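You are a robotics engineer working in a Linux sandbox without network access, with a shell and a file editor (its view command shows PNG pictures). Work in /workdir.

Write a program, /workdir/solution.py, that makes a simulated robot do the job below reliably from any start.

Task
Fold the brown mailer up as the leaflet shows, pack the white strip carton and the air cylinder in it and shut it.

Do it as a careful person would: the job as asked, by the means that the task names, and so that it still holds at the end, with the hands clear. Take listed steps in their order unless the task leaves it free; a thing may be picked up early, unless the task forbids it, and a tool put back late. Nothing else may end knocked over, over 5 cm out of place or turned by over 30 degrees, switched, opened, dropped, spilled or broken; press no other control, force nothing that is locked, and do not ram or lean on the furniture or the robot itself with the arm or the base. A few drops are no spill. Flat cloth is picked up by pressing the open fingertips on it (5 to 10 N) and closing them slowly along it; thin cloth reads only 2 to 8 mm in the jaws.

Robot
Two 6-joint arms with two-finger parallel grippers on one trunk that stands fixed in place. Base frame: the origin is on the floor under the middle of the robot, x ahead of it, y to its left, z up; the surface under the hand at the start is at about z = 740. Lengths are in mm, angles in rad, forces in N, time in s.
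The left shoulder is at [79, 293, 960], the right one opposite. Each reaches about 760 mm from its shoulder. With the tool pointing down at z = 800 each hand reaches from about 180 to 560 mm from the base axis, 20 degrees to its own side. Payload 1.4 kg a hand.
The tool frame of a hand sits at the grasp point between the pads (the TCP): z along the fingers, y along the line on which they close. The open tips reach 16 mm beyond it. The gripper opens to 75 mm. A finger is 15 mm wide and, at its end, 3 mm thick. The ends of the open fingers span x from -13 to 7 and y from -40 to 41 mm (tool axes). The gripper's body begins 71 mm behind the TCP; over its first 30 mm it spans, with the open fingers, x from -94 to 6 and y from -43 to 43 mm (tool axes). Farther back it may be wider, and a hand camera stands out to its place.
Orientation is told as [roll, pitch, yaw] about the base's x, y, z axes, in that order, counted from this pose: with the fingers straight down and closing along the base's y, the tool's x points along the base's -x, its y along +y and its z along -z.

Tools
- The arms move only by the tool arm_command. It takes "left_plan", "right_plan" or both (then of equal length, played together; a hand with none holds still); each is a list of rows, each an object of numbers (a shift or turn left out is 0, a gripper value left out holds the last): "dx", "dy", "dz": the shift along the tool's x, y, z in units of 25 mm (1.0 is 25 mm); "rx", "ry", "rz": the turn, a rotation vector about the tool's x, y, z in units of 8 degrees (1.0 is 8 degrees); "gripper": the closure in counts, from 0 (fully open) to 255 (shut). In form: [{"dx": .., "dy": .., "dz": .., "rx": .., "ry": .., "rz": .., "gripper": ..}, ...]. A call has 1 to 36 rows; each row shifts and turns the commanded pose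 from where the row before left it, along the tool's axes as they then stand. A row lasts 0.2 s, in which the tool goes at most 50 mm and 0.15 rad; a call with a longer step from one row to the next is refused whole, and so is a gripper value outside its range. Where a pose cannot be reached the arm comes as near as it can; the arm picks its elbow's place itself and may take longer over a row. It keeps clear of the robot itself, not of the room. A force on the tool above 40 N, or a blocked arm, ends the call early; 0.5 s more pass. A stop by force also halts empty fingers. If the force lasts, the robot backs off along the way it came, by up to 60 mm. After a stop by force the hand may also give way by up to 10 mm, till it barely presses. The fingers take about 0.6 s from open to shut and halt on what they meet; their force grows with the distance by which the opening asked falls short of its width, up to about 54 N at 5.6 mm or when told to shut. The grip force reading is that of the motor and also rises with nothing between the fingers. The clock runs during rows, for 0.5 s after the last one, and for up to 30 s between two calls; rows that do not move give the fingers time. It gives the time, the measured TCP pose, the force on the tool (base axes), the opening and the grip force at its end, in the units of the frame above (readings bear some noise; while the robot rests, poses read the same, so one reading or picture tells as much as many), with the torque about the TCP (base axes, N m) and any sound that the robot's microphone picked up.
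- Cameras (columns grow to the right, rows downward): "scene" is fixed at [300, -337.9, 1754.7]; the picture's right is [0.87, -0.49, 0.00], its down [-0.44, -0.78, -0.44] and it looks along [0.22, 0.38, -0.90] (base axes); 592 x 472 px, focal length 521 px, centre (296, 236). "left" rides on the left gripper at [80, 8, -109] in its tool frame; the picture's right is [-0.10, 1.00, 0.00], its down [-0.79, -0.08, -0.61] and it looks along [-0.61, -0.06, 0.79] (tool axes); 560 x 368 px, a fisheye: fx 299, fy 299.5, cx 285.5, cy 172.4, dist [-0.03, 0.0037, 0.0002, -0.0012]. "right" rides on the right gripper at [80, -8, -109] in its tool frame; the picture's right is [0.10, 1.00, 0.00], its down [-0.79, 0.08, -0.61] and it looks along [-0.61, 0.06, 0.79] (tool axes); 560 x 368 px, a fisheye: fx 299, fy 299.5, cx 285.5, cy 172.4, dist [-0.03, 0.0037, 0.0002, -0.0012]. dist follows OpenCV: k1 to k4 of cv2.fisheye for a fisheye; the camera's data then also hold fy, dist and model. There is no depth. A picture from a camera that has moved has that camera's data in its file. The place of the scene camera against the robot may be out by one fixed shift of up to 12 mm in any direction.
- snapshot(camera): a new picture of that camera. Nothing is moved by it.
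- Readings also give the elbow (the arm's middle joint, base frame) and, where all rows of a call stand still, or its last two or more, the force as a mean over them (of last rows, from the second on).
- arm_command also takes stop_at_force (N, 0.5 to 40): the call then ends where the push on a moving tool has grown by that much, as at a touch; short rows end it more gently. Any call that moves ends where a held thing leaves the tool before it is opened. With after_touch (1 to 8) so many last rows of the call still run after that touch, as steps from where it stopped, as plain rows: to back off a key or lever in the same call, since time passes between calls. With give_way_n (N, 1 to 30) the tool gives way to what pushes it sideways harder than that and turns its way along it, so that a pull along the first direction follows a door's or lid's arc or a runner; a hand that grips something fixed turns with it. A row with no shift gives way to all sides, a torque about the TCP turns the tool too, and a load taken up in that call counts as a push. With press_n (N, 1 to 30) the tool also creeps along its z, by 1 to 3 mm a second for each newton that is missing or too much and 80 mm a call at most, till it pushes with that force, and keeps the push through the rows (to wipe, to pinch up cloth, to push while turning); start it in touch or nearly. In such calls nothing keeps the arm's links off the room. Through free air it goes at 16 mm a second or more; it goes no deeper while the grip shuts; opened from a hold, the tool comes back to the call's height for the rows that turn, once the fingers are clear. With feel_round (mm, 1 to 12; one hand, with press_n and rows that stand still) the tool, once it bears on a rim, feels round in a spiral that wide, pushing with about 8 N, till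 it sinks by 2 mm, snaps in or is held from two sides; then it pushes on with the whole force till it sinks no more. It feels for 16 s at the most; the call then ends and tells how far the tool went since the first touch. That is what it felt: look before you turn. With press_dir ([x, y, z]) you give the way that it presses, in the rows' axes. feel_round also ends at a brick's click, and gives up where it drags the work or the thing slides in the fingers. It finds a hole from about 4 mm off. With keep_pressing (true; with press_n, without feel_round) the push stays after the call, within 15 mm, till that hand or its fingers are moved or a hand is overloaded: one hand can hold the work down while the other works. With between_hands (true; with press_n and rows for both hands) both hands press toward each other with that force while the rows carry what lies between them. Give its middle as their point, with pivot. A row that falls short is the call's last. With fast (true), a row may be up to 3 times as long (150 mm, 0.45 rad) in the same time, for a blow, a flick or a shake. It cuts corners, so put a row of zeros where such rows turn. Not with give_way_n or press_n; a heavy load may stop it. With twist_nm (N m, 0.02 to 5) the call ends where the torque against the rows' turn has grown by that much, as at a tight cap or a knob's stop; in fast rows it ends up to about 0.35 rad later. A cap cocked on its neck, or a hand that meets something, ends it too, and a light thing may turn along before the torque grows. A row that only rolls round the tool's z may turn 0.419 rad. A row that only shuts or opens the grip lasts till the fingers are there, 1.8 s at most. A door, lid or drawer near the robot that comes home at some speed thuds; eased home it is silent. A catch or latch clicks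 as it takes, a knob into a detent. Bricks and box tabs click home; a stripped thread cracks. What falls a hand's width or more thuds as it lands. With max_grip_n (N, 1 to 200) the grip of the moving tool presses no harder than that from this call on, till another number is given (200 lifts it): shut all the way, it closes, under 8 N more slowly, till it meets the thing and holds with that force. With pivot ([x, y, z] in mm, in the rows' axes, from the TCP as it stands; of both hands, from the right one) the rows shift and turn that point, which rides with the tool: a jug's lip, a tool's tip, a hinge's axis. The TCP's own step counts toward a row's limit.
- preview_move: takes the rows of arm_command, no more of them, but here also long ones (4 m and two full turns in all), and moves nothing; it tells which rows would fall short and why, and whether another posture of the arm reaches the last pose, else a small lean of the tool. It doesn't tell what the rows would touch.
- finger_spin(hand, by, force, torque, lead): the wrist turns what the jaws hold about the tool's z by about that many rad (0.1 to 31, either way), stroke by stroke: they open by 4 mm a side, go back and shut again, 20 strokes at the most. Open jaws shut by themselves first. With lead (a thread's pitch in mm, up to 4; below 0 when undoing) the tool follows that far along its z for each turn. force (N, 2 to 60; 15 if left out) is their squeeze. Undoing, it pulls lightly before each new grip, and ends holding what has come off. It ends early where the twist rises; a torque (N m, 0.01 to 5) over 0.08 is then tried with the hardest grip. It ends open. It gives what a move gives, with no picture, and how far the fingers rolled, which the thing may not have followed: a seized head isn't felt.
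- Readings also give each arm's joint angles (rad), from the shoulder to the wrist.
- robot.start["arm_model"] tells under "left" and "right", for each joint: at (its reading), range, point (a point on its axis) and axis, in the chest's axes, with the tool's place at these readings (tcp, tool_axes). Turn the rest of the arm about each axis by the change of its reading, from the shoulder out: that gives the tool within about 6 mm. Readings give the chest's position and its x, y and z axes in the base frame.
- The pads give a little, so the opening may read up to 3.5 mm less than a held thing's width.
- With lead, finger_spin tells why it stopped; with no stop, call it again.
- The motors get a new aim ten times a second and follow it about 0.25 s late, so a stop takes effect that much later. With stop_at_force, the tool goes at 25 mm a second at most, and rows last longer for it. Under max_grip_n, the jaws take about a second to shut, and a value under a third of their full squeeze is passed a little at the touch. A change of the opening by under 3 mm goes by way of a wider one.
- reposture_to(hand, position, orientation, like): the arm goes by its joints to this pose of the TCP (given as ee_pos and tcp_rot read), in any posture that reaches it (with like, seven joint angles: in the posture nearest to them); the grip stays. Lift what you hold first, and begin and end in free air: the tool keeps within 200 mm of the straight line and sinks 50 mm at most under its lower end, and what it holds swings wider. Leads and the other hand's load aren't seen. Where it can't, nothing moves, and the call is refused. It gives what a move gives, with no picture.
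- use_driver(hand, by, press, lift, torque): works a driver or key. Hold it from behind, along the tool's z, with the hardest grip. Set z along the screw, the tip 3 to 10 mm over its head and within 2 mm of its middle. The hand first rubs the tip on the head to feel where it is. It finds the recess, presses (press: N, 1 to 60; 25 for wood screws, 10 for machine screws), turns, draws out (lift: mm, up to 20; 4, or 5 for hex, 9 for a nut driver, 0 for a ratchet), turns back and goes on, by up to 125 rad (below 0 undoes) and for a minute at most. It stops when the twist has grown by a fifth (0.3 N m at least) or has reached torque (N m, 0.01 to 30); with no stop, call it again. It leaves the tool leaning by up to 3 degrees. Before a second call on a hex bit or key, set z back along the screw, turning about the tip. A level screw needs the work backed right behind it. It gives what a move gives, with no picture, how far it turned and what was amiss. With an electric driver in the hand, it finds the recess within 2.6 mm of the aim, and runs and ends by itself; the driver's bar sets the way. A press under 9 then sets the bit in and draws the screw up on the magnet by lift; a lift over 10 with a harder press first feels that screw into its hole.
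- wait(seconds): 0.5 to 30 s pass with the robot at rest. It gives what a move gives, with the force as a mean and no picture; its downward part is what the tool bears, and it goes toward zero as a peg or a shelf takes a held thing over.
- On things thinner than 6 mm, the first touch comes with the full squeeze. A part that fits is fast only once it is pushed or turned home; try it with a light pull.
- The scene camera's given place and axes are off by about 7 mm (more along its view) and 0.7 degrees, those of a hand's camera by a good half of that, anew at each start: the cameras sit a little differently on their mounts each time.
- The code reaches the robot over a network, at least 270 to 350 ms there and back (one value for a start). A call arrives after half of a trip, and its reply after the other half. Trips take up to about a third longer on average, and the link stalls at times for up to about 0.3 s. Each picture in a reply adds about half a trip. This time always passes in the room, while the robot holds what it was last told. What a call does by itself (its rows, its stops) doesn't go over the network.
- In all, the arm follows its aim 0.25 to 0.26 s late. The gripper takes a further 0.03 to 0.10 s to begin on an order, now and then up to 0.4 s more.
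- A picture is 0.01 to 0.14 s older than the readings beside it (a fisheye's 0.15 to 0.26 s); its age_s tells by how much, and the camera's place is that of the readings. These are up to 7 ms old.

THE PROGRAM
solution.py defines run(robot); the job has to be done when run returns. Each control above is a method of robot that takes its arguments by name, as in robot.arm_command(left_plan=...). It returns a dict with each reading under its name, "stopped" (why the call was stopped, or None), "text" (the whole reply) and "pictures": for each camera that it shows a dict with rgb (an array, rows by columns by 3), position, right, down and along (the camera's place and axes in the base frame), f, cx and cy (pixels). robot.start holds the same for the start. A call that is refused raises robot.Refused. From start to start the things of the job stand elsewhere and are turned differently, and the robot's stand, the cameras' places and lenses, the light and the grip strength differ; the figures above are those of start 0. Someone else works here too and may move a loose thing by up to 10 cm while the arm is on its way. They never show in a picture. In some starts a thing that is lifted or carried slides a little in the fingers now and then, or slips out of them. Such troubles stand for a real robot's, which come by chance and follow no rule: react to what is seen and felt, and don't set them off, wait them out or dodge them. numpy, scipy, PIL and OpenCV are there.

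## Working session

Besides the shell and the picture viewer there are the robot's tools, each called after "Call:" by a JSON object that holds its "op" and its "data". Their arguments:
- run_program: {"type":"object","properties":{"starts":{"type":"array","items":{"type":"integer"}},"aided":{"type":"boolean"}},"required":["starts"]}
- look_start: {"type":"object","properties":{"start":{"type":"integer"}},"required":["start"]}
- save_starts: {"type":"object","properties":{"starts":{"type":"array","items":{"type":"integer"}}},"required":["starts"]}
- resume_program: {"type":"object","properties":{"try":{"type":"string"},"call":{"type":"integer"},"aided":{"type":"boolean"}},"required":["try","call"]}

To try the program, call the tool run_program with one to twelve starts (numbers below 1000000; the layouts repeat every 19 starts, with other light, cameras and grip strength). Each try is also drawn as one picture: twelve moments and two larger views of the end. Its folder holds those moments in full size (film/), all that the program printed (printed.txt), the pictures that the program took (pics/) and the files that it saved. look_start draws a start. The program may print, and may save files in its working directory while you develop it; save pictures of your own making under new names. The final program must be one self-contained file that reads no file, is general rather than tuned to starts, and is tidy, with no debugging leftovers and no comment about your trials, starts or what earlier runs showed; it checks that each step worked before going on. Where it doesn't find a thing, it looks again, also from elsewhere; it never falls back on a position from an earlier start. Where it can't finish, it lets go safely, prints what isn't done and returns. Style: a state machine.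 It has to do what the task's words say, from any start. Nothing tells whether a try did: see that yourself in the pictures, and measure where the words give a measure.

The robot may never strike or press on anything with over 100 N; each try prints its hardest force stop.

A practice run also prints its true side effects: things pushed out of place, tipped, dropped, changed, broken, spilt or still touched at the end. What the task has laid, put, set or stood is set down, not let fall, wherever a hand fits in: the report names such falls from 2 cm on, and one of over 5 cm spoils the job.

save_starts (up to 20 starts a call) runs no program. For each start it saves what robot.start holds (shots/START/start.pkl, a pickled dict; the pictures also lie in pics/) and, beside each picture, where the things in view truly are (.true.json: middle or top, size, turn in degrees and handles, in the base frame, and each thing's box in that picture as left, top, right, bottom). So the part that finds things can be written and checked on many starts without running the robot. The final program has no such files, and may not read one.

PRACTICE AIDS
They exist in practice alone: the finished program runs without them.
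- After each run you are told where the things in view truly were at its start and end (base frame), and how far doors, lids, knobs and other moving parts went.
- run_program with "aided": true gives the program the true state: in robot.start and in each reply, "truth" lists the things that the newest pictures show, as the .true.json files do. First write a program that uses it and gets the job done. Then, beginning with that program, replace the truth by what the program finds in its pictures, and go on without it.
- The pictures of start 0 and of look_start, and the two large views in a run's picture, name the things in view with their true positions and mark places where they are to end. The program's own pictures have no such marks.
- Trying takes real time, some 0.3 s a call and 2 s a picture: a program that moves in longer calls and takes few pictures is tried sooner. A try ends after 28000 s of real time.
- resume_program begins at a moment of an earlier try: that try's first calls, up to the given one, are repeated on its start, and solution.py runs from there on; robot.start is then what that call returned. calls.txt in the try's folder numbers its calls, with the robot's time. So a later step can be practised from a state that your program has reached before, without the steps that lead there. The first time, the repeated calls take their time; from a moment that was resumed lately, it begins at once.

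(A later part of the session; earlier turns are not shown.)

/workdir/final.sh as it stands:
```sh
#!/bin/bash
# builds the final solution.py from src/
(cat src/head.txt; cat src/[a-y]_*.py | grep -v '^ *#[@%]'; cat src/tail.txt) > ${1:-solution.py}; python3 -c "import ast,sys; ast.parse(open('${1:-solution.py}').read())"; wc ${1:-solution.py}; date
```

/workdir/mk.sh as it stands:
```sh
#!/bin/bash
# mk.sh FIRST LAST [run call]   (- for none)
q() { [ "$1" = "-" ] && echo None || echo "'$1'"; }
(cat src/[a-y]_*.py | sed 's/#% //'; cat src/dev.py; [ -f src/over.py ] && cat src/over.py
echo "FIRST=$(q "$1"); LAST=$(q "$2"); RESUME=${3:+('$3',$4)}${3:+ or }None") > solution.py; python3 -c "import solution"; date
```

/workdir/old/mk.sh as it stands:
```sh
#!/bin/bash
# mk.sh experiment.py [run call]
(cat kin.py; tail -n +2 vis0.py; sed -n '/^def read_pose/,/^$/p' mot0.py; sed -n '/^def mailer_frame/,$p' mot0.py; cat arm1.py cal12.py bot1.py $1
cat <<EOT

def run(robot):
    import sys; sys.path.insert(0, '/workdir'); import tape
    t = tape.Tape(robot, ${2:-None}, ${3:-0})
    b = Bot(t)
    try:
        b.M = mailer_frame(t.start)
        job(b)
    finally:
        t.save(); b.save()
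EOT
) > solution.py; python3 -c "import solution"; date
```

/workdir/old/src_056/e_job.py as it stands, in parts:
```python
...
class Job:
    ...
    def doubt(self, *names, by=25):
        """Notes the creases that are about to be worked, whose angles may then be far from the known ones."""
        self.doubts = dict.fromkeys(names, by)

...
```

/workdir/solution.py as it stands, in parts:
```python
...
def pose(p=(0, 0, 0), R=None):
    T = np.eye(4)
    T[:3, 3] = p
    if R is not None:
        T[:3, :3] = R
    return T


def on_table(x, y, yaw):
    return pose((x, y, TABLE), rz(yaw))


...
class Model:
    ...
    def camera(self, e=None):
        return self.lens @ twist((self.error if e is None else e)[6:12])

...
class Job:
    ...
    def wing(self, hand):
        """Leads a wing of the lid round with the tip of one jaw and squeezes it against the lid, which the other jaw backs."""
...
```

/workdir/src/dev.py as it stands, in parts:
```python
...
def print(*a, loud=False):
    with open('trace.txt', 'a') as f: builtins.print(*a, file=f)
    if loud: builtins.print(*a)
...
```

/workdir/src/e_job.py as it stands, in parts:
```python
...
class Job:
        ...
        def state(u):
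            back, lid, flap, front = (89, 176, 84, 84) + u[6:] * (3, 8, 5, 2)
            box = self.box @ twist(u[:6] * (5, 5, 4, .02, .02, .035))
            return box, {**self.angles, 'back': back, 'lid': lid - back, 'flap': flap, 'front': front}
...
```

```bash
cd /workdir && cat > wrap.py <<'EOF'
"""wraps long lines of a python file; the AST stays the same"""
import ast, io, sys, tokenize, functools, textwrap
W=120
src=open(sys.argv[1]).read(); lines=src.split('\n')
logical=[]; cur=[]
for t in tokenize.generate_tokens(io.StringIO(src).readline):
    if t.type in (tokenize.INDENT,tokenize.DEDENT,tokenize.NL,tokenize.ENDMARKER) or t.type==tokenize.COMMENT and not cur: continue
    if t.type==tokenize.NEWLINE: logical.append(cur); cur=[]
    else: cur.append(t)
def atoms(ts):
    out=[]; depth=0; prev=None
    for t in ts:
        name=tokenize.tok_name[t.type]
        if depth==0:
            start=t.start; sp='' if prev is None else ' '*(t.start[1]-prev.end[1]) if t.start[0]==prev.end[0] else '' if prev.string in '([{' else ' '
        depth+=(name=='FSTRING_START')-(name=='FSTRING_END')
        if depth==0: out.append((sp,lines[start[0]-1][start[1]:t.end[1]])); prev=t
    return out
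def layout(A,indent,compound):
    n=len(A)
    infor=[False]*n; on=False
    for i,(sp,s) in enumerate(A):
        if s in('for','lambda'): on=True
        if s in('in',':'): on=False
        infor[i]=on
    def kind(i):
        sp,s=A[i]; p=A[i-1][1]
        if s=='for': return -2
        if s in ')]}' or s.startswith('#'): return None
        if p==',' and not infor[i-1]: return 2
        if s in('if','else'): return 1
        if s in('or','and'): return 3
        if s in('+','-','|','&','*','@','/','<','>') and sp and A[i+1][0]: return 6 if s in'+-|&' else 10
        if p in '([{' and len(p)==1: return 12
    @functools.lru_cache(None)
    def go(i,col,stack,lineind):
        if i==n: return 0,()
        sp,s=A[i]; opts=[(0,col+len(sp),stack,lineind,None)]
        k=kind(i) if i and stack else None
        if k is not None:
            if k==12: c=lineind+(8 if compound and lineind==indent else 4); st=stack[:-1]+(c,)
            else: c=stack[-1]; st=stack
            if compound and c==indent+4: c+=4
            opts.append((20+k+9*len(st)+max(0,c-55)*.5+(max(0,70-col)*.08),c,st,c,c))
        best=(1e9,())
        for cost,c,st,li,brk in opts:
            e=c+len(s)
            if e>W: continue
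            if s in('(','[','{'): st=st+(e,)
            if s in(')',']','}'): st=st[:-1]
            r=go(i+1,e,st,li)
            if cost+r[0]<best[0]-1e-9: best=(cost+r[0],((i,brk),)*(brk is not None)+r[1])
        return best
    cost,br=go(0,indent,(),indent); br=dict(br)
    return cost,' '*indent+''.join(('\n'+' '*br[i] if i in br else sp)+s for i,(sp,s) in enumerate(A))
sys.setrecursionlimit(20000)
for ts in logical[::-1]:
    a,b=ts[0].start[0]-1,ts[-1].end[0]
    if max(map(len,lines[a:b]))<=W or len(ts)==1: continue
    A=atoms(ts); ind=ts[0].start[1]; comp=A[-1][1]==':'; opts=[layout(tuple(A),ind,comp)]
    d=0; k=None
    for i,(sp,s) in enumerate(A):
        d+=(s in('(','[','{'))-(s in(')',']','}'))
        if d==0 and k is None and (i==0 and s in('return','if','elif','while') or sp and s in('=','+=')): k=i+1
        if d==0 and k and A[k][1]=='lambda' and s==':': k=i+1
    if k:
        e=len(A)-comp; c,t=layout(tuple(A[:k]+[(' ','('),('',A[k][1])]+A[k+1:e]+[('',')')]+A[e:]),ind,comp); opts.append((c+7,t))
    c,t=min(opts)
    if c<1e8: lines[a:b]=t.split('\n')
out='\n'.join(lines); assert ast.dump(ast.parse(out))==ast.dump(ast.parse(src))
open(sys.argv[1],'w').write(out)
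for i,l in enumerate(lines):
    if len(l)>W: print(i+1,len(l),l.strip())
EOF
sed -i 's#> ${1:-solution.py}; python3 -c#> ${1:-solution.py}; python3 wrap.py ${1:-solution.py}; python3 -c#' final.sh; ./final.sh /tmp/fin.py
```

```text
  1912  12828 101096 /tmp/fin.py
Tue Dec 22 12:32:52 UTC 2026./final.sh: line 3:  3597 Killed                     python3 wrap.py ${1:-solution.py}
```

```bash
cd /workdir && python3 - <<'EOF'
s=open('wrap.py').read()
a=s.index("    @functools.lru_cache(None)"); b=s.index("    return cost,' '*indent")
s=s[:a]+'''    import heapq
    heap=[(0,0,indent,(),indent,())]; seen=set(); cost,br=1e9,()
    while heap and len(seen)<300000:
        c0,i,col,stack,lineind,brs=heapq.heappop(heap)
        if i==n: cost,br=c0,brs; break
        if (i,col,stack,lineind) in seen: continue
        seen.add((i,col,stack,lineind))
        sp,s=A[i]; opts=[(0,col+len(sp),stack,lineind,None)]
        k=kind(i) if i and stack else None
        if k is not None:
            if k==12: c=lineind+(8 if compound and lineind==indent else 4); st=stack[:-1]+(c,)
            else: c=stack[-1]; st=stack
            if compound and c==indent+4: c+=4
            opts.append((20+k+9*len(st)+max(0,c-55)*.5+(max(0,70-col)*.08),c,st,c,c))
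        for more,c,st,li,brk in opts:
            e=c+len(s)
            if e>W: continue
            if s in('(','[','{'): st=st+(e,)
            if s in(')',']','}'): st=st[:-1]
            heapq.heappush(heap,(c0+more,i+1,e,st,li,brs+((i,brk),)*(brk is not None)))
    br=dict(br)
'''+s[b:]
open('wrap.py','w').write(s)
EOF
./final.sh /tmp/fin.py
```

```text
340 128 """Whether the hand gets there with some travel left in each joint, a bent elbow, and clear of the robot's shoulders."""
578 124 """A picture with its camera's pose. `card` is 1 where card shows, -1 where none does and 0 where that can't be told."""
719 124 """Fits the mailer to the views. state(u) is its pose and its angles, where u is expected to lie within about 1 of zero.
844 128 """Fits the errors of arms and cameras to views of the flat blank, (hand, joints, view) each. Gives the blank's pose."""
907 131 # Where each item is set down in the mailer, and how far forward it may end. It is set down aslant, for the wrist to clear the lid.
981 121 """Runs the states. After trouble the hands let go, the mailer is looked at anew and the state is tried again."""
1034 127 """Notes the angles at which a step may leave the creases, the hoped-for ones first. They may also stay as they are."""
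1038 123 """Fits the mailer to a view. Its angles are known, but for the loose ones, which may be off by so many degrees."""
1051 122 """The best fit among the outcomes. Later ones, and angles in between, have to explain the view clearly better."""
1166 131 """Looks for an item all over the table: with the scene camera and the arms out of its way, then with the hand's camera."""
1203 128 """The easiest grip on an item (in its own frame), with the hand's way at one of the goals, which are (cost, pose) each.
1235 128 """Takes an item so that it can be set down at one of the goals. Gives the hand's ways at both places, and that goal."""
1269 132 """How high the held item goes between two ways: low, in case it slips, where it and the hand pass over bare table alone."""
1279 132 """The way out to the side of a way in the mailer at which the hand and its item can turn without meeting the lid's wing."""
1327 140 """Parking places for an item. If no good ones have been seen, looks for more with the arms elsewhere and with the hand's camera."""
1341 139 """Places for an item, near a point and outside the needed cells, from which its hand can easily take it again, as (cost, pose)."""
1425 130 If the strip lies flat, a fingertip is pressed against the edge, rolled in under it and lifts it till the creases stand at
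1739 127 """Squeezes the double wall lightly, which brings the tabs over their slots, and presses on its top till they click."""
1807 127 """Sets an item down in the mailer, clear of where the wings come down. The carton comes first and goes to the back."""
1833 127 """Leads a wing of the lid round with the tip of one jaw and squeezes it against the lid, which the other jaw backs."""
1899 127 """Takes lid and flap like a wedge with the right hand, and the left hand away. Gives the opening that then holds them.
1920 128 """Carries the wedge down till the flap is behind the front wall. Gives how far the hand has to be led ahead by then."""
  1987  12838 103027 /tmp/fin.py
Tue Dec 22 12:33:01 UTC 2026
```

```bash
cd /workdir && cat > e69.py <<'EOF'
import glob
R=[("Whether the hand gets there with some travel left in each joint, a bent elbow, and clear of the robot's shoulders.","Whether the hand gets there with travel left in each joint, a bent elbow, and clear of the shoulders."),
("A picture with its camera's pose. `card` is 1 where card shows, -1 where none does and 0 where that can't be told.","A picture with its camera's pose. `card` is 1 where card shows, -1 where none does and 0 where in doubt."),
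("Fits the mailer to the views. state(u) is its pose and its angles, where u is expected to lie within about 1 of zero.","Fits the mailer to the views. state(u) is its pose and its angles, for u within about 1 of zero."),
("Fits the errors of arms and cameras to views of the flat blank, (hand, joints, view) each. Gives the blank's pose.","Fits the errors of arms and cameras to shots (hand, joints, view) of the flat blank. Gives its pose."),
("how far forward it may end. It is set down aslant,","how far forward it may end.\n# It is set down aslant,"),
("After trouble the hands let go, the mailer is looked at anew and the state is tried again.","After trouble the hands let go, the mailer is looked at and the state is tried again."),
("Notes the angles at which a step may leave the creases, the hoped-for ones first. They may also stay as they are.","Notes the angles at which a step may leave the creases, the hoped-for ones first. They may also stay."),
("Its angles are known, but for the loose ones, which may be off by so many degrees.","Its angles are known, but the loose ones may be off by so many degrees."),
("Later ones, and angles in between, have to explain the view clearly better.","Later ones, and angles in between, have to fit clearly better."),
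("Looks for an item all over the table: with the scene camera and the arms out of its way, then with the hand's camera.","Looks for an item all over the table: with the scene camera, then with the hand's camera."),
("The easiest grip on an item (in its own frame), with the hand's way at one of the goals, which are (cost, pose) each.","The easiest grip on an item (in its own frame), with the hand's way at one of the goals (cost, pose)."),
("Takes an item so that it can be set down at one of the goals. Gives the hand's ways at both places, and that goal.","Takes an item for one of the goals. Gives the hand's ways at both places, and that goal."),
("How high the held item goes between two ways: low, in case it slips, where it and the hand pass over bare table alone.","How high the held item goes between two ways: over bare table low, in case it slips."),
("The way out to the side of a way in the mailer at which the hand and its item can turn without meeting the lid's wing.","The way beside a way in the mailer at which the hand can turn its item without meeting the lid's wing."),
("If no good ones have been seen, looks for more with the arms elsewhere and with the hand's camera.","If no good ones have been seen, looks for more from elsewhere."),
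("Places for an item, near a point and outside the needed cells, from which its hand can easily take it again, as (cost, pose).","Bare and handy places for an item, near a point and outside the needed cells, as (cost, pose)."),
("rolled in under it and lifts it till the creases stand at\n        the angles `lifted`.","rolled in under it and lifts it till the\n        creases stand at the angles `lifted`."),
("Squeezes the double wall lightly, which brings the tabs over their slots, and presses on its top till they click.","Squeezes the double wall, which brings the tabs over their slots, and presses on it till they click."),
("Sets an item down in the mailer, clear of where the wings come down. The carton comes first and goes to the back.","Sets an item down in the mailer, clear of where the wings come down. The carton goes to the back."),
("Leads a wing of the lid round with the tip of one jaw and squeezes it against the lid, which the other jaw backs.","Leads a wing round with the tip of one jaw and squeezes it against the lid, which the other jaw backs."),
("Takes lid and flap like a wedge with the right hand, and the left hand away. Gives the opening that then holds them.","Takes lid and flap like a wedge with the right hand, and the left hand away. Gives the jaws' opening."),
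("Gives how far the hand has to be led ahead by then.","Gives how far the hand is led ahead.")]
for a,b in R:
    hit=0
    for p in glob.glob('src/[a-e]_*.py'):
        s=open(p).read()
        if a in s: hit+=1; open(p,'w').write(s.replace(a,b))
    assert hit,a
EOF
python3 e69.py; ./final.sh; python3 -m pyflakes solution.py 2>&1 | head; python3 - <<'EOF'
import ast,re,collections
s=open('/workdir/solution.py').read(); t=ast.parse(s); c=collections.Counter(re.findall(r'\w+',s))
names=[n.name for n in ast.walk(t) if isinstance(n,(ast.FunctionDef,ast.ClassDef))]+[x.id for n in ast.walk(t) if isinstance(n,ast.Assign) for g in n.targets for x in ast.walk(g) if isinstance(x,ast.Name)]+[a.asname or a.name for n in t.body if isinstance(n,(ast.Import,ast.ImportFrom)) for a in n.names]
print([n for n in names if c[n]<2])
EOF
sed -n 1,30p solution.py; sed -n '/def crease_front/,/def slide/p' solution.py
```

```text
  1988  12764 102673 solution.py
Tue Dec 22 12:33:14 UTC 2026
python3.13: No module named pyflakes
['run']
"""Folds a roll-end mailer from its flat blank, packs a carton and an air cylinder in it and shuts it.

The job is a state machine (see STATES and Job.work). A state does one step, looks at the mailer and is entered again;
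it passes on to the next state only once what is seen, felt or heard shows that its step has worked.

The arms are soft and their readings are off, so they and the cameras are first calibrated on views of the flat blank.
Card springs back, so each crease is bent past its goal and held there for a while. Lengths are in mm, forces in N, and
angles in degrees unless they belong to joints or rotation vectors.
"""
import collections
import contextlib
import functools
import itertools
import math
import re

import cv2
import numpy as np
from scipy import ndimage
from scipy.optimize import least_squares

HANDS = ('left', 'right')
OTHER = {'left': 'right', 'right': 'left'}
SIGN = {'left': 1, 'right': -1}
TABLE = 740.0


class Trouble(Exception):
    """A step did not work."""

    def crease_front(self):
        """Tips the blank by its lid, so that the right hand can take the front wall and give it a first bend."""
        x, tip = -15, 26
        arc = lambda *angles, **how: by_edge(0, BACK, angles, **how)
        if not 1.2 < self.arms.width('left') < 6:
            return 'crease_back'
        self.expect({'front': 14}, {'front': 14, 'tilt': 25}, {'tilt': 25})
        self.move({'right': [Way((-15, 30, 20), lean(55)), Way((x, 140, 75), lean(50))]})
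        self.move({'left': [arc(32, 0, 0), arc(17, 0, 0)]}, step=12)
        if not self.scoop('right', 120, 14, by_edge(x, (-59, 121.5), [tip])):
            raise Trouble('the front wall was not caught')
        self.move({'left': [arc(17, 0, 0, width=50), arc(22, 0, 0, deep=-20, width=50).but(R=lean(60)),
                            Way((10, 320, 160), lean(46))]}, step=20)
        bend = lambda angle, **how: by_edge(x, FRONT, [angle], **how)
        self.move({'right': [bend(32), bend(45, down=2.5)]}, step=8)
        self.check_pinch('right')
        self.move({'right': [bend(30), bend(30, width=30), bend(30, deep=-20, width=30), Way((x, 145, 80), lean(45))]},
                  step=12)
        self.pin_from_front()
        self.expect({'front': 14, 'back': 25}, {'front': 14, 'back': 25, 'tilt': 22})
        self.see(shift=15, turn=4)
        return 'back_wall'

    def draw_forward(self, far):
        """Slides the pinned blank away from the robot under the right hand's fingertips."""
        tip = Way((-15, 20, CARD), lean(10), push=(0, 0, -7), width=0)
        self.move({'right': [tip, tip.but(push=(3.5, 0, -7)), tip.but(push=(3.5, 0, -7)).shifted(x=far),
                             tip.shifted(x=far)]}, step=10)
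        self.box = pose((far, 0, 0)) @ self.box
        self.move({'right': [tip.but(push=(0, 0, 0)), tip.but(P=(-15, 30, 115), push=(0, 0, 0))]}, step=15)
        self.pin_from_front()
        self.expect({'back': 25})
        self.see(shift=25, turn=6)

    def back_wall(self):
        """Pushes the back wall far over and holds it there, so that it springs back to about upright.

        The lid's near wing has to rise past the robot's shoulders.
        """
        x, start = -10, self.angles['back']
        if start > 72:
            return 'front_wall'
        room = apply(self.box, (211, 145, 0))[0] - SHOULDERS
        if room < 0 and self.visits['back_wall'] < 4:
            self.pin_from_front()
            self.draw_forward(15 - room)
            return 'back_wall'
        self.expect({'back': 81, 'tilt': 0})
        push = lambda *steps: [on_wall(x, 59, a, 52, lean(out), f, width=0) for a, out, f in steps if a > start]
        ways = push((48, 72, 0), (60, 68, 1), (75, 60, 3), (88, 52, 5), (100, 45, 6), (115, 35, 7), (128, 25, 8),
                    (140, 15, 12))
        self.pin_from_front()
        self.move({'left': [Way((25, 300, 150), lean(46), width=0), Way((25, 295, 75), lean(46)),
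                            Way((20, 245, 42), lean(58)), Way((10, 205, 28), lean(70)), Way((x, 121, 27), lean(70))]})
        self.move({'left': ways}, step=8)
        self.arms.wait(8)
        self.move({'left': push((125, 25, 4), (105, 40, 2), (84, 50, 0)) + [Way((x, 90, 55), lean(50))]}, step=12)
        self.see()
        return 'back_wall'

    def front_wall(self):
        """The same for the front wall, while the left hand pins the base from over the lid."""
        x, start = np.clip(314 - apply(self.frame, (0, -59, 0))[0], -32, 0), self.angles['front']
        if start > 72:
            return 'turn_back'
        self.expect({'front': 82})
        push = lambda *steps: [on_wall(x, 59, a, 51, lean(out, 0, tilt), f, width=0)
                               for a, out, tilt, f in steps if a > start]
        under = lambda r, off: on_wall(x, 59, start, r, lean(54), off=off, width=0)
        hold = Way((x + 77, 10, CARD), lean(0, 0, 3), width=0)
        clear = [Way((-15, 30, 25), lean(50))] * self.arms.presses('right') + [
            Way((x, 145, 75), lean(50), width=0), Way((x, 142, 18), lean(56))]
        self.move({'left': OVER_LID + [Way((20, 0, 110), lean(0, 0, 10)), hold.shifted(z=14)], 'right': clear}, rest=1)
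        self.press('left', hold, 22, -2)
        self.move({'right': [Way((x, 132, 4), lean(54), width=0), under(51, 8.5)]}, step=8)
        self.move({'right': push((25, 58, 0, 3), (48, 62, 0, 3.5), (70, 60, 8, 4), (90, 58, 12, 4.5),
                                 (110, 56, 12, 5.5), (126, 53, 12, 7), (140, 50, 12, 10))}, step=8, turn=.08)
        self.arms.wait(8)
        self.move({'right': push((125, 52, 12, 4), (105, 52, 10, 2), (84, 50, 8, 0)) + [Way((x, 105, 62), lean(45))]},
                  step=12)
        self.move({'left': [hold, Way((35, 5, 130), lean(0, 0, 15)), *OVER_LID[:1:-1],
                            Way((-60, 330, 200), lean(0, 0, 10))], 'right': [Way((-10, 140, 95), lean(25))]})
        self.see()
        self.arms.anchor()
        return 'front_wall'

    def slide(self, goal, heading=90):
```

```bash
cd /workdir && cp solution.py old/final_a.py && cat > src/over.py <<'EOF'
TMAX = 2000
_cp = Job.check_pinch; ONCE = []
def _c(self, hand):
    _cp(self, hand); s = self.arms.robot.start
    if hand == 'right' and not ONCE:
        ONCE.append(1)
        if round(s['left_ee_pos'][0] * 10) % 3 == 1:
            print('FORCED twist', loud=True); self.box = on_table(self.box[0, 3] - 14, self.box[1, 3] + 5, 98)
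Job.check_pinch = _c
EOF
./mk.sh - -; cp -r src old/src_067
```

```text
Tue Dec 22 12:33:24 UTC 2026
```

Call:
{"op": "run_program", "data": {"starts": [163,179,183,184,187,188,189,190,191,192,193,197], "aided": true}}

```text
start 163: the program ran to its end; ended at 1430 s after 578 calls; force stops 0; side effects: none; picture: runs/067_start163/film.png
truly, at the start (base frame, mm): brown mailer middle [433.0, -60.0, 741.0], turned -119.0 degrees; white strip carton middle [460.0, -418.0, 750.0], turned 128.0 degrees; brown mailer inside top [436.0, -62.0, 743.0], turned -119.0 degrees; air cylinder middle [467.0, 251.0, 749.0], turned 15.0 degrees; brown mailer right outer wall middle [367.0, -178.0, 741.0], turned to -0.0 degrees (shut 90.0, open 0.0); brown mailer right wall top middle [350.0, -208.0, 741.0], turned to 0.0 degrees (shut 90.0, open 0.0); brown mailer right inner wall middle [334.0, -238.0, 741.0], turned to 0.0 degrees (shut 90.0, open 0.0); brown mailer right front ear middle [293.0, -127.0, 741.0], turned to -0.0 degrees (shut 90.0, open 0.0); brown mailer left front ear middle [416.0, 94.0, 741.0], turned to -0.0 degrees (shut 90.0, open 0.0); brown mailer front wall middle [354.0, -16.0, 741.0], turned to 0.0 degrees (shut 90.0, open 0.0); brown mailer right back ear middle [449.0, -213.0, 741.0], turned to 0.0 degrees (shut 90.0, open 0.0); brown mailer left outer wall middle [498.0, 58.0, 741.0], turned to -0.0 degrees (shut 90.0, open 0.0); brown mailer back wall middle [512.0, -104.0, 741.0], turned to -0.0 degrees (shut 90.0, open 0.0); brown mailer left wall top middle [515.0, 89.0, 741.0], turned to 0.0 degrees (shut 90.0, open 0.0); brown mailer right lid wing middle [534.0, -248.0, 741.0], turned to 0.0 degrees (shut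 90.0, open 0.0); brown mailer left inner wall middle [532.0, 119.0, 741.0], turned to 0.0 degrees (shut 90.0, open 0.0)
truly, at the end (base frame, mm): brown mailer middle [402.0, -1.0, 741.0], turned -90.0 degrees; leaflet middle [345.0, 511.0, 873.0], turned 180.0 degrees; brown mailer left wall top middle [402.0, 99.0, 805.0], turned to 77.7 degrees (shut 90.0, open 0.0); red plug gauge middle [532.0, -558.0, 782.0], turned -90.0 degrees; green plug gauge middle [532.0, -628.0, 782.0], turned -90.0 degrees; brown mailer left front ear middle [366.0, 99.0, 774.0], turned to 89.5 degrees (shut 90.0, open 0.0); brown mailer left outer wall middle [402.0, 102.0, 773.0], turned to 89.7 degrees (shut 90.0, open 0.0)
truly, parts that move: brown mailer right outer wall turns from 90 (shut) to 0 (open) degrees: -0 at the start, -0 to 90.4 on the way, 89.6 at the end; brown mailer right wall top turns from 90 (shut) to 0 (open) degrees: 0 at the start, 0 to 81.4 on the way, 79.5 at the end; brown mailer right inner wall turns from 90 (shut) to 0 (open) degrees: 0 at the start, -0.1 to 135.7 on the way, 99.7 at the end; brown mailer right front ear turns from 90 (shut) to 0 (open) degrees: -0 at the start, -7.8 to 144.9 on the way, 89.7 at the end; brown mailer left front ear turns from 90 (shut) to 0 (open) degrees: -0 at the start, -7.8 to 151.7 on the way, 89.5 at the end; brown mailer front wall turns from 90 (shut) to 0 (open) degrees: 0 at the start, 0 to 138.6 on the way, 83.4 at the end; brown mailer right back ear turns from 90 (shut) to 0 (open) degrees: 0 at the start, -10.5 to 133.1 on the way, 89.5 at the end; brown mailer left outer wall turns from 90 (shut) to 0 (open) degrees: -0 at the start, -0.6 to 90.7 on the way, 89.7 at the end
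FORCED twist
END shut t=1430 ['M(402,-1,0.0)', 'LFe=90', 'Li=102', 'Lo=90', 'Lt=78', 'Lw=89']

start 179: the program ran to its end; ended at 1062 s after 450 calls; force stops 0; side effects: none; picture: runs/067_start179/film.png
truly, at the start (base frame, mm): brown mailer middle [386.0, -60.0, 741.0], turned -85.0 degrees; white strip carton middle [686.0, -251.0, 750.0], turned -177.0 degrees; brown mailer inside top [390.0, -60.0, 743.0], turned -85.0 degrees; air cylinder middle [616.0, 219.0, 749.0], turned -121.0 degrees; leaflet middle [345.0, 611.0, 873.0], turned 180.0 degrees; brown mailer right front ear middle [309.0, -194.0, 741.0], turned to -0.0 degrees (shut 90.0, open 0.0); brown mailer right outer wall middle [399.0, -195.0, 741.0], turned to -0.0 degrees (shut 90.0, open 0.0); brown mailer right wall top middle [402.0, -229.0, 741.0], turned to 0.0 degrees (shut 90.0, open 0.0); brown mailer right inner wall middle [405.0, -264.0, 741.0], turned to 0.0 degrees (shut 90.0, open 0.0); brown mailer front wall middle [296.0, -69.0, 741.0], turned to 0.0 degrees (shut 90.0, open 0.0); brown mailer right back ear middle [487.0, -178.0, 741.0], turned to 0.0 degrees (shut 90.0, open 0.0); brown mailer back wall middle [476.0, -52.0, 741.0], turned to -0.0 degrees (shut 90.0, open 0.0); brown mailer right lid wing middle [576.0, -159.0, 741.0], turned to 0.0 degrees (shut 90.0, open 0.0); brown mailer left front ear middle [286.0, 57.0, 741.0], turned to -0.0 degrees (shut 90.0, open 0.0); brown mailer lid middle [565.0, -44.0, 741.0], turned to -0.0 degrees (shut 90.0, open 0.0); brown mailer left outer wall middle [374.0, 74.0, 741.0], turned to -0.0 degrees (shut 90.0, open 0.0)
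truly, at the end (base frame, mm): brown mailer middle [396.0, 16.0, 741.0], turned -86.0 degrees; brown mailer left wall top middle [388.0, 116.0, 805.0], turned to 75.1 degrees (shut 90.0, open 0.0); brown mailer left front ear middle [352.0, 113.0, 775.0], turned to 89.5 degrees (shut 90.0, open 0.0); green plug gauge middle [532.0, -528.0, 782.0], turned -90.0 degrees; brown mailer left outer wall middle [388.0, 119.0, 773.0], turned to 89.7 degrees (shut 90.0, open 0.0); brown mailer left lid wing middle [390.0, 108.0, 779.0], turned to 89.1 degrees (shut 90.0, open 0.0); red plug gauge middle [532.0, -458.0, 782.0], turned -90.0 degrees; yellow oil bottle middle [562.0, -602.0, 790.0], turned -90.0 degrees
truly, parts that move: brown mailer right front ear turns from 90 (shut) to 0 (open) degrees: -0 at the start, -0 to 146.1 on the way, 89.9 at the end; brown mailer right outer wall turns from 90 (shut) to 0 (open) degrees: -0 at the start, -0 to 90.5 on the way, 89.7 at the end; brown mailer right wall top turns from 90 (shut) to 0 (open) degrees: 0 at the start, 0 to 80.4 on the way, 78.5 at the end; brown mailer right inner wall turns from 90 (shut) to 0 (open) degrees: 0 at the start, 0 to 133.7 on the way, 100.7 at the end; brown mailer front wall turns from 90 (shut) to 0 (open) degrees: 0 at the start, 0 to 130.7 on the way, 83.3 at the end; brown mailer right back ear turns from 90 (shut) to 0 (open) degrees: 0 at the start, -7.5 to 136.2 on the way, 89.5 at the end; brown mailer back wall turns from 90 (shut) to 0 (open) degrees: -0 at the start, -0 to 138.5 on the way, 91.2 at the end; brown mailer right lid wing turns from 90 (shut) to 0 (open) degrees: 0 at the start, 0 to 151.9 on the way, 89.1 at the end
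END shut t=1062 ['M(396,16,4.0)', 'LFe=90', 'Li=104', 'Lo=90', 'Lt=75', 'Lw=89']

start 183: the program ran to its end; ended at 1531 s after 611 calls; force stops 0; side effects: none; picture: runs/067_start183/film.png
truly, at the start (base frame, mm): brown mailer middle [295.0, -13.0, 741.0], turned -88.0 degrees; white strip carton middle [498.0, -335.0, 750.0], turned -36.0 degrees; brown mailer inside top [299.0, -12.0, 743.0], turned -88.0 degrees; air cylinder middle [407.0, 323.0, 749.0], turned 85.0 degrees; green plug gauge middle [432.0, -528.0, 782.0], turned -90.0 degrees; red plug gauge middle [432.0, -458.0, 782.0], turned -90.0 degrees; yellow oil bottle middle [462.0, -602.0, 790.0], turned -90.0 degrees; brown mailer left outer wall middle [290.0, 122.0, 741.0], turned to -0.0 degrees (shut 90.0, open 0.0); brown mailer left wall top middle [289.0, 157.0, 741.0], turned to 0.0 degrees (shut 90.0, open 0.0); brown mailer left back ear middle [380.0, 116.0, 741.0], turned to 0.0 degrees (shut 90.0, open 0.0); brown mailer left inner wall middle [288.0, 191.0, 741.0], turned to 0.0 degrees (shut 90.0, open 0.0); brown mailer left front ear middle [202.0, 111.0, 741.0], turned to -0.0 degrees (shut 90.0, open 0.0); brown mailer back wall middle [385.0, -10.0, 741.0], turned to -0.0 degrees (shut 90.0, open 0.0); brown mailer front wall middle [204.0, -15.0, 741.0], turned to 0.0 degrees (shut 90.0, open 0.0); brown mailer left lid wing middle [471.0, 108.0, 741.0], turned to 0.0 degrees (shut 90.0, open 0.0); brown mailer lid middle [474.0, -7.0, 741.0], turned to -0.0 degrees (shut 90.0, open 0.0)
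truly, at the end (base frame, mm): brown mailer middle [406.0, 31.0, 741.0], turned -91.0 degrees; leaflet middle [245.0, 611.0, 873.0], turned 180.0 degrees; green plug gauge middle [432.0, -528.0, 782.0], turned -90.0 degrees; red plug gauge middle [432.0, -458.0, 782.0], turned -90.0 degrees; yellow oil bottle middle [462.0, -602.0, 790.0], turned -90.0 degrees; brown mailer left lid wing middle [408.0, 124.0, 817.0], turned to 88.2 degrees (shut 90.0, open 0.0); brown mailer left wall top middle [408.0, 131.0, 805.0], turned to 77.2 degrees (shut 90.0, open 0.0); brown mailer left front ear middle [371.0, 131.0, 775.0], turned to 89.7 degrees (shut 90.0, open 0.0); brown mailer left outer wall middle [408.0, 134.0, 773.0], turned to 89.7 degrees (shut 90.0, open 0.0); brown mailer tuck flap middle [346.0, 32.0, 879.0], turned to 6.9 degrees (shut 90.0, open 0.0)
truly, parts that move: brown mailer left outer wall turns from 90 (shut) to 0 (open) degrees: -0 at the start, -0 to 90.4 on the way, 89.7 at the end; brown mailer left wall top turns from 90 (shut) to 0 (open) degrees: 0 at the start, 0 to 79.9 on the way, 77.2 at the end; brown mailer left back ear turns from 90 (shut) to 0 (open) degrees: 0 at the start, -11.5 to 145.6 on the way, 89.5 at the end; brown mailer left inner wall turns from 90 (shut) to 0 (open) degrees: 0 at the start, 0 to 133.7 on the way, 102 at the end; brown mailer left front ear turns from 90 (shut) to 0 (open) degrees: -0 at the start, -9.1 to 150.8 on the way, 89.7 at the end; brown mailer back wall turns from 90 (shut) to 0 (open) degrees: -0 at the start, -0 to 140.4 on the way, 87.9 at the end; brown mailer front wall turns from 90 (shut) to 0 (open) degrees: 0 at the start, 0 to 139.3 on the way, 83.3 at the end; brown mailer left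 lid wing turns from 90 (shut) to 0 (open) degrees: 0 at the start, 0 to 146.3 on the way, 88.2 at the end
FORCED twist
TROUBLE 422 tuck lid and flap are not between the jaws [('tuck', 1910), ('take_wedge', 1884)]
TROUBLE 462 tuck lid and flap are not between the jaws [('tuck', 1910), ('take_wedge', 1884)]
TROUBLE 473 tuck the front wall was missed [('tuck', 1903), ('ready', 1571), ('slide', 1530)]
TROUBLE 558 shut the lid is not seen to stay down [('shut', 1948)]
TROUBLE 570 shut the lid is not seen to stay down [('shut', 1948)]
TROUBLE 579 shut the lid is not seen to stay down [('shut', 1948)]
TROUBLE 588 shut the lid is not seen to stay down [('shut', 1948)]
TROUBLE 597 shut the lid is not seen to stay down [('shut', 1948)]
TROUBLE 606 shut the lid is not seen to stay down [('shut', 1948)]
END shut t=1531 ['M(406,31,-1.0)', 'flap=7', 'LFe=90', 'Li=102', 'Lo=90', 'Lt=77', 'Lw=88']

start 184: the program ran to its end; ended at 1256 s after 538 calls; force stops 0; side effects: none; picture: runs/067_start184/film.png
truly, at the start (base frame, mm): brown mailer middle [237.0, -3.0, 741.0], turned -84.0 degrees; white strip carton middle [483.0, -280.0, 750.0], turned -22.0 degrees; brown mailer inside top [241.0, -2.0, 743.0], turned -84.0 degrees; air cylinder middle [222.0, 322.0, 749.0], turned -94.0 degrees; brown mailer right back ear middle [339.0, -119.0, 741.0], turned to 0.0 degrees (shut 90.0, open 0.0); brown mailer right outer wall middle [251.0, -137.0, 741.0], turned to -0.0 degrees (shut 90.0, open 0.0); brown mailer back wall middle [327.0, 7.0, 741.0], turned to -0.0 degrees (shut 90.0, open 0.0); brown mailer right wall top middle [255.0, -172.0, 741.0], turned to 0.0 degrees (shut 90.0, open 0.0); brown mailer right lid wing middle [428.0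, -98.0, 741.0], turned to 0.0 degrees (shut 90.0, open 0.0); brown mailer right inner wall middle [259.0, -206.0, 741.0], turned to 0.0 degrees (shut 90.0, open 0.0); brown mailer lid middle [415.0, 16.0, 741.0], turned to -0.0 degrees (shut 90.0, open 0.0); brown mailer right front ear middle [162.0, -138.0, 741.0], turned to -0.0 degrees (shut 90.0, open 0.0); brown mailer left back ear middle [312.0, 132.0, 741.0], turned to 0.0 degrees (shut 90.0, open 0.0); brown mailer front wall middle [147.0, -13.0, 741.0], turned to 0.0 degrees (shut 90.0, open 0.0); brown mailer left wall top middle [218.0, 166.0, 741.0], turned to 0.0 degrees (shut 90.0, open 0.0); brown mailer left outer wall middle [222.0, 131.0, 741.0], turned to -0.0 degrees (shut 90.0, open 0.0)
truly, at the end (base frame, mm): brown mailer middle [402.0, 25.0, 741.0], turned -89.0 degrees; green plug gauge middle [382.0, -528.0, 782.0], turned -90.0 degrees; red plug gauge middle [382.0, -458.0, 782.0], turned -90.0 degrees; leaflet middle [195.0, 611.0, 873.0], turned 180.0 degrees; yellow oil bottle middle [412.0, -602.0, 790.0], turned -90.0 degrees; brown mailer left wall top middle [400.0, 125.0, 805.0], turned to 76.0 degrees (shut 90.0, open 0.0); brown mailer left front ear middle [363.0, 124.0, 775.0], turned to 89.5 degrees (shut 90.0, open 0.0); brown mailer left outer wall middle [400.0, 129.0, 773.0], turned to 89.7 degrees (shut 90.0, open 0.0); brown mailer left inner wall middle [400.0, 122.0, 775.0], turned to 103.2 degrees (shut 90.0, open 0.0)
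truly, parts that move: brown mailer right back ear turns from 90 (shut) to 0 (open) degrees: 0 at the start, -9.4 to 135 on the way, 89.5 at the end; brown mailer right outer wall turns from 90 (shut) to 0 (open) degrees: -0 at the start, -0 to 90.5 on the way, 89.6 at the end; brown mailer back wall turns from 90 (shut) to 0 (open) degrees: -0 at the start, -0 to 139.4 on the way, 87.6 at the end; brown mailer right wall top turns from 90 (shut) to 0 (open) degrees: 0 at the start, -0.2 to 80.6 on the way, 78.9 at the end; brown mailer right lid wing turns from 90 (shut) to 0 (open) degrees: 0 at the start, 0 to 144 on the way, 89.1 at the end; brown mailer right inner wall turns from 90 (shut) to 0 (open) degrees: 0 at the start, 0 to 135.2 on the way, 100.4 at the end; brown mailer lid turns from 90 (shut) to 0 (open) degrees: -0 at the start, -0 to 94.7 on the way, 94.7 at the end; brown mailer right front ear turns from 90 (shut) to 0 (open) degrees: -0 at the start, -6.5 to 145.3 on the way, 89.7 at the end
TROUBLE 104 crease_back an edge of the blank could not be lifted [('crease_back', 1422), ('take_edge', 1406)]
TROUBLE 250 crease_side left an edge of the blank could not be lifted [('crease_side', 1655), ('take_edge', 1406)]
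TROUBLE 289 crease_side left an edge of the blank could not be lifted [('crease_side', 1655), ('take_edge', 1406)]
END shut t=1255 ['M(402,25,1.0)', 'LFe=90', 'Li=103', 'Lo=90', 'Lt=76']

start 187: the program ran to its end; ended at 976 s after 411 calls; force stops 0; side effects: none; picture: runs/067_start187/film.png
truly, at the start (base frame, mm): brown mailer middle [349.0, -28.0, 741.0], turned -73.0 degrees; white strip carton middle [549.0, -312.0, 750.0], turned -122.0 degrees; brown mailer inside top [353.0, -26.0, 743.0], turned -73.0 degrees; air cylinder middle [518.0, 346.0, 749.0], turned -21.0 degrees; leaflet middle [295.0, 561.0, 873.0], turned 180.0 degrees; red plug gauge middle [482.0, -508.0, 782.0], turned -90.0 degrees; green plug gauge middle [482.0, -578.0, 782.0], turned -90.0 degrees; brown mailer right inner wall middle [409.0, -223.0, 741.0], turned to 0.0 degrees (shut 90.0, open 0.0); brown mailer right front ear middle [301.0, -174.0, 741.0], turned to -0.0 degrees (shut 90.0, open 0.0); brown mailer right wall top middle [399.0, -190.0, 741.0], turned to 0.0 degrees (shut 90.0, open 0.0); brown mailer left inner wall middle [289.0, 168.0, 741.0], turned to 0.0 degrees (shut 90.0, open 0.0); tabbed strip middle [512.0, 841.0, 770.0], turned -90.0 degrees; brown mailer right outer wall middle [388.0, -157.0, 741.0], turned to -0.0 degrees (shut 90.0, open 0.0); tabbed strip middle [545.0, 841.0, 770.0], turned -90.0 degrees; brown mailer left wall top middle [299.0, 135.0, 741.0], turned to 0.0 degrees (shut 90.0, open 0.0); tabbed strip middle [578.0, 841.0, 770.0], turned -90.0 degrees
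truly, at the end (base frame, mm): brown mailer middle [398.0, 12.0, 741.0], turned -91.0 degrees; leaflet middle [295.0, 561.0, 873.0], turned 180.0 degrees; red plug gauge middle [482.0, -508.0, 782.0], turned -90.0 degrees; green plug gauge middle [482.0, -578.0, 782.0], turned -90.0 degrees; brown mailer left wall top middle [399.0, 113.0, 805.0], turned to 78.2 degrees (shut 90.0, open 0.0); brown mailer left front ear middle [363.0, 113.0, 774.0], turned to 89.5 degrees (shut 90.0, open 0.0); brown mailer left outer wall middle [399.0, 116.0, 773.0], turned to 89.6 degrees (shut 90.0, open 0.0); yellow oil bottle middle [512.0, -652.0, 790.0], turned -90.0 degrees; brown mailer left inner wall middle [399.0, 109.0, 775.0], turned to 101.0 degrees (shut 90.0, open 0.0)
truly, parts that move: brown mailer right inner wall turns from 90 (shut) to 0 (open) degrees: 0 at the start, 0 to 135.7 on the way, 101 at the end; brown mailer right front ear turns from 90 (shut) to 0 (open) degrees: -0 at the start, -8.3 to 146.8 on the way, 89.5 at the end; brown mailer right wall top turns from 90 (shut) to 0 (open) degrees: 0 at the start, 0 to 80.2 on the way, 78.2 at the end; brown mailer left inner wall turns from 90 (shut) to 0 (open) degrees: 0 at the start, 0 to 133.5 on the way, 101 at the end; brown mailer right outer wall turns from 90 (shut) to 0 (open) degrees: -0 at the start, -0 to 90.4 on the way, 89.6 at the end; brown mailer left wall top turns from 90 (shut) to 0 (open) degrees: 0 at the start, 0 to 80.2 on the way, 78.2 at the end; brown mailer left lid wing turns from 90 (shut) to 0 (open) degrees: 0 at the start, 0 to 146.4 on the way, 89.1 at the end; brown mailer left back ear turns from 90 (shut) to 0 (open) degrees: 0 at the start, -10.7 to 153.7 on the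 way, 89.5 at the end
FORCED twist
END shut t=976 ['M(398,12,-1.0)', 'LFe=90', 'Li=101', 'Lo=90', 'Lt=78']

start 188: the program ran to its end; ended at 1019 s after 431 calls; force stops 0; side effects: none; picture: runs/067_start188/film.png
truly, at the start (base frame, mm): brown mailer middle [298.0, -78.0, 741.0], turned -55.0 degrees; white strip carton middle [450.0, -396.0, 750.0], turned 138.0 degrees; brown mailer inside top [302.0, -76.0, 743.0], turned -55.0 degrees; air cylinder middle [353.0, 300.0, 749.0], turned 133.0 degrees; brown mailer left back ear middle [300.0, 76.0, 741.0], turned to 0.0 degrees (shut 90.0, open 0.0); brown mailer left outer wall middle [222.0, 33.0, 741.0], turned to -0.0 degrees (shut 90.0, open 0.0); brown mailer left wall top middle [202.0, 62.0, 741.0], turned to 0.0 degrees (shut 90.0, open 0.0); brown mailer right front ear middle [297.0, -233.0, 741.0], turned to -0.0 degrees (shut 90.0, open 0.0); brown mailer left inner wall middle [182.0, 90.0, 741.0], turned to 0.0 degrees (shut 90.0, open 0.0); brown mailer right outer wall middle [375.0, -189.0, 741.0], turned to -0.0 degrees (shut 90.0, open 0.0); brown mailer right wall top middle [395.0, -218.0, 741.0], turned to 0.0 degrees (shut 90.0, open 0.0); brown mailer right inner wall middle [415.0, -246.0, 741.0], turned to 0.0 degrees (shut 90.0, open 0.0); brown mailer left lid wing middle [381.0, 119.0, 741.0], turned to 0.0 degrees (shut 90.0, open 0.0); brown mailer left front ear middle [153.0, -25.0, 741.0], turned to -0.0 degrees (shut 90.0, open 0.0); brown mailer back wall middle [373.0, -26.0, 741.0], turned to -0.0 degrees (shut 90.0, open 0.0); brown mailer front wall middle [224.0, -129.0, 741.0], turned to 0.0 degrees (shut 90.0, open 0.0)
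truly, at the end (base frame, mm): brown mailer middle [401.0, 17.0, 741.0], turned -90.0 degrees; leaflet middle [245.0, 561.0, 873.0], turned 180.0 degrees; red plug gauge middle [432.0, -508.0, 782.0], turned -90.0 degrees; green plug gauge middle [432.0, -578.0, 782.0], turned -90.0 degrees; yellow oil bottle middle [462.0, -652.0, 790.0], turned -90.0 degrees; brown mailer left wall top middle [401.0, 117.0, 805.0], turned to 79.2 degrees (shut 90.0, open 0.0); brown mailer left front ear middle [365.0, 117.0, 774.0], turned to 89.6 degrees (shut 90.0, open 0.0); brown mailer left outer wall middle [401.0, 121.0, 773.0], turned to 89.6 degrees (shut 90.0, open 0.0); brown mailer left inner wall middle [401.0, 114.0, 775.0], turned to 100.0 degrees (shut 90.0, open 0.0)
truly, parts that move: brown mailer left back ear turns from 90 (shut) to 0 (open) degrees: 0 at the start, -11.5 to 141.7 on the way, 89.5 at the end; brown mailer left outer wall turns from 90 (shut) to 0 (open) degrees: -0 at the start, -0 to 90.4 on the way, 89.6 at the end; brown mailer left wall top turns from 90 (shut) to 0 (open) degrees: 0 at the start, -0.2 to 82.7 on the way, 79.2 at the end; brown mailer right front ear turns from 90 (shut) to 0 (open) degrees: -0 at the start, -11.7 to 144.8 on the way, 89.5 at the end; brown mailer left inner wall turns from 90 (shut) to 0 (open) degrees: 0 at the start, -0.3 to 131.3 on the way, 100 at the end; brown mailer right outer wall turns from 90 (shut) to 0 (open) degrees: -0 at the start, -0.1 to 90.4 on the way, 89.6 at the end; brown mailer right wall top turns from 90 (shut) to 0 (open) degrees: 0 at the start, 0 to 80.6 on the way, 78.6 at the end; brown mailer right inner wall turns from 90 (shut) to 0 (open) degrees: 0 at the start, 0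 to 136.2 on the way, 100.6 at the end
FORCED twist
END shut t=1019 ['M(401,17,0.0)', 'LFe=90', 'Li=100', 'Lo=90', 'Lt=79']

start 189: the program ran to its end; ended at 1027 s after 429 calls; force stops 0; side effects: none; picture: runs/067_start189/film.png
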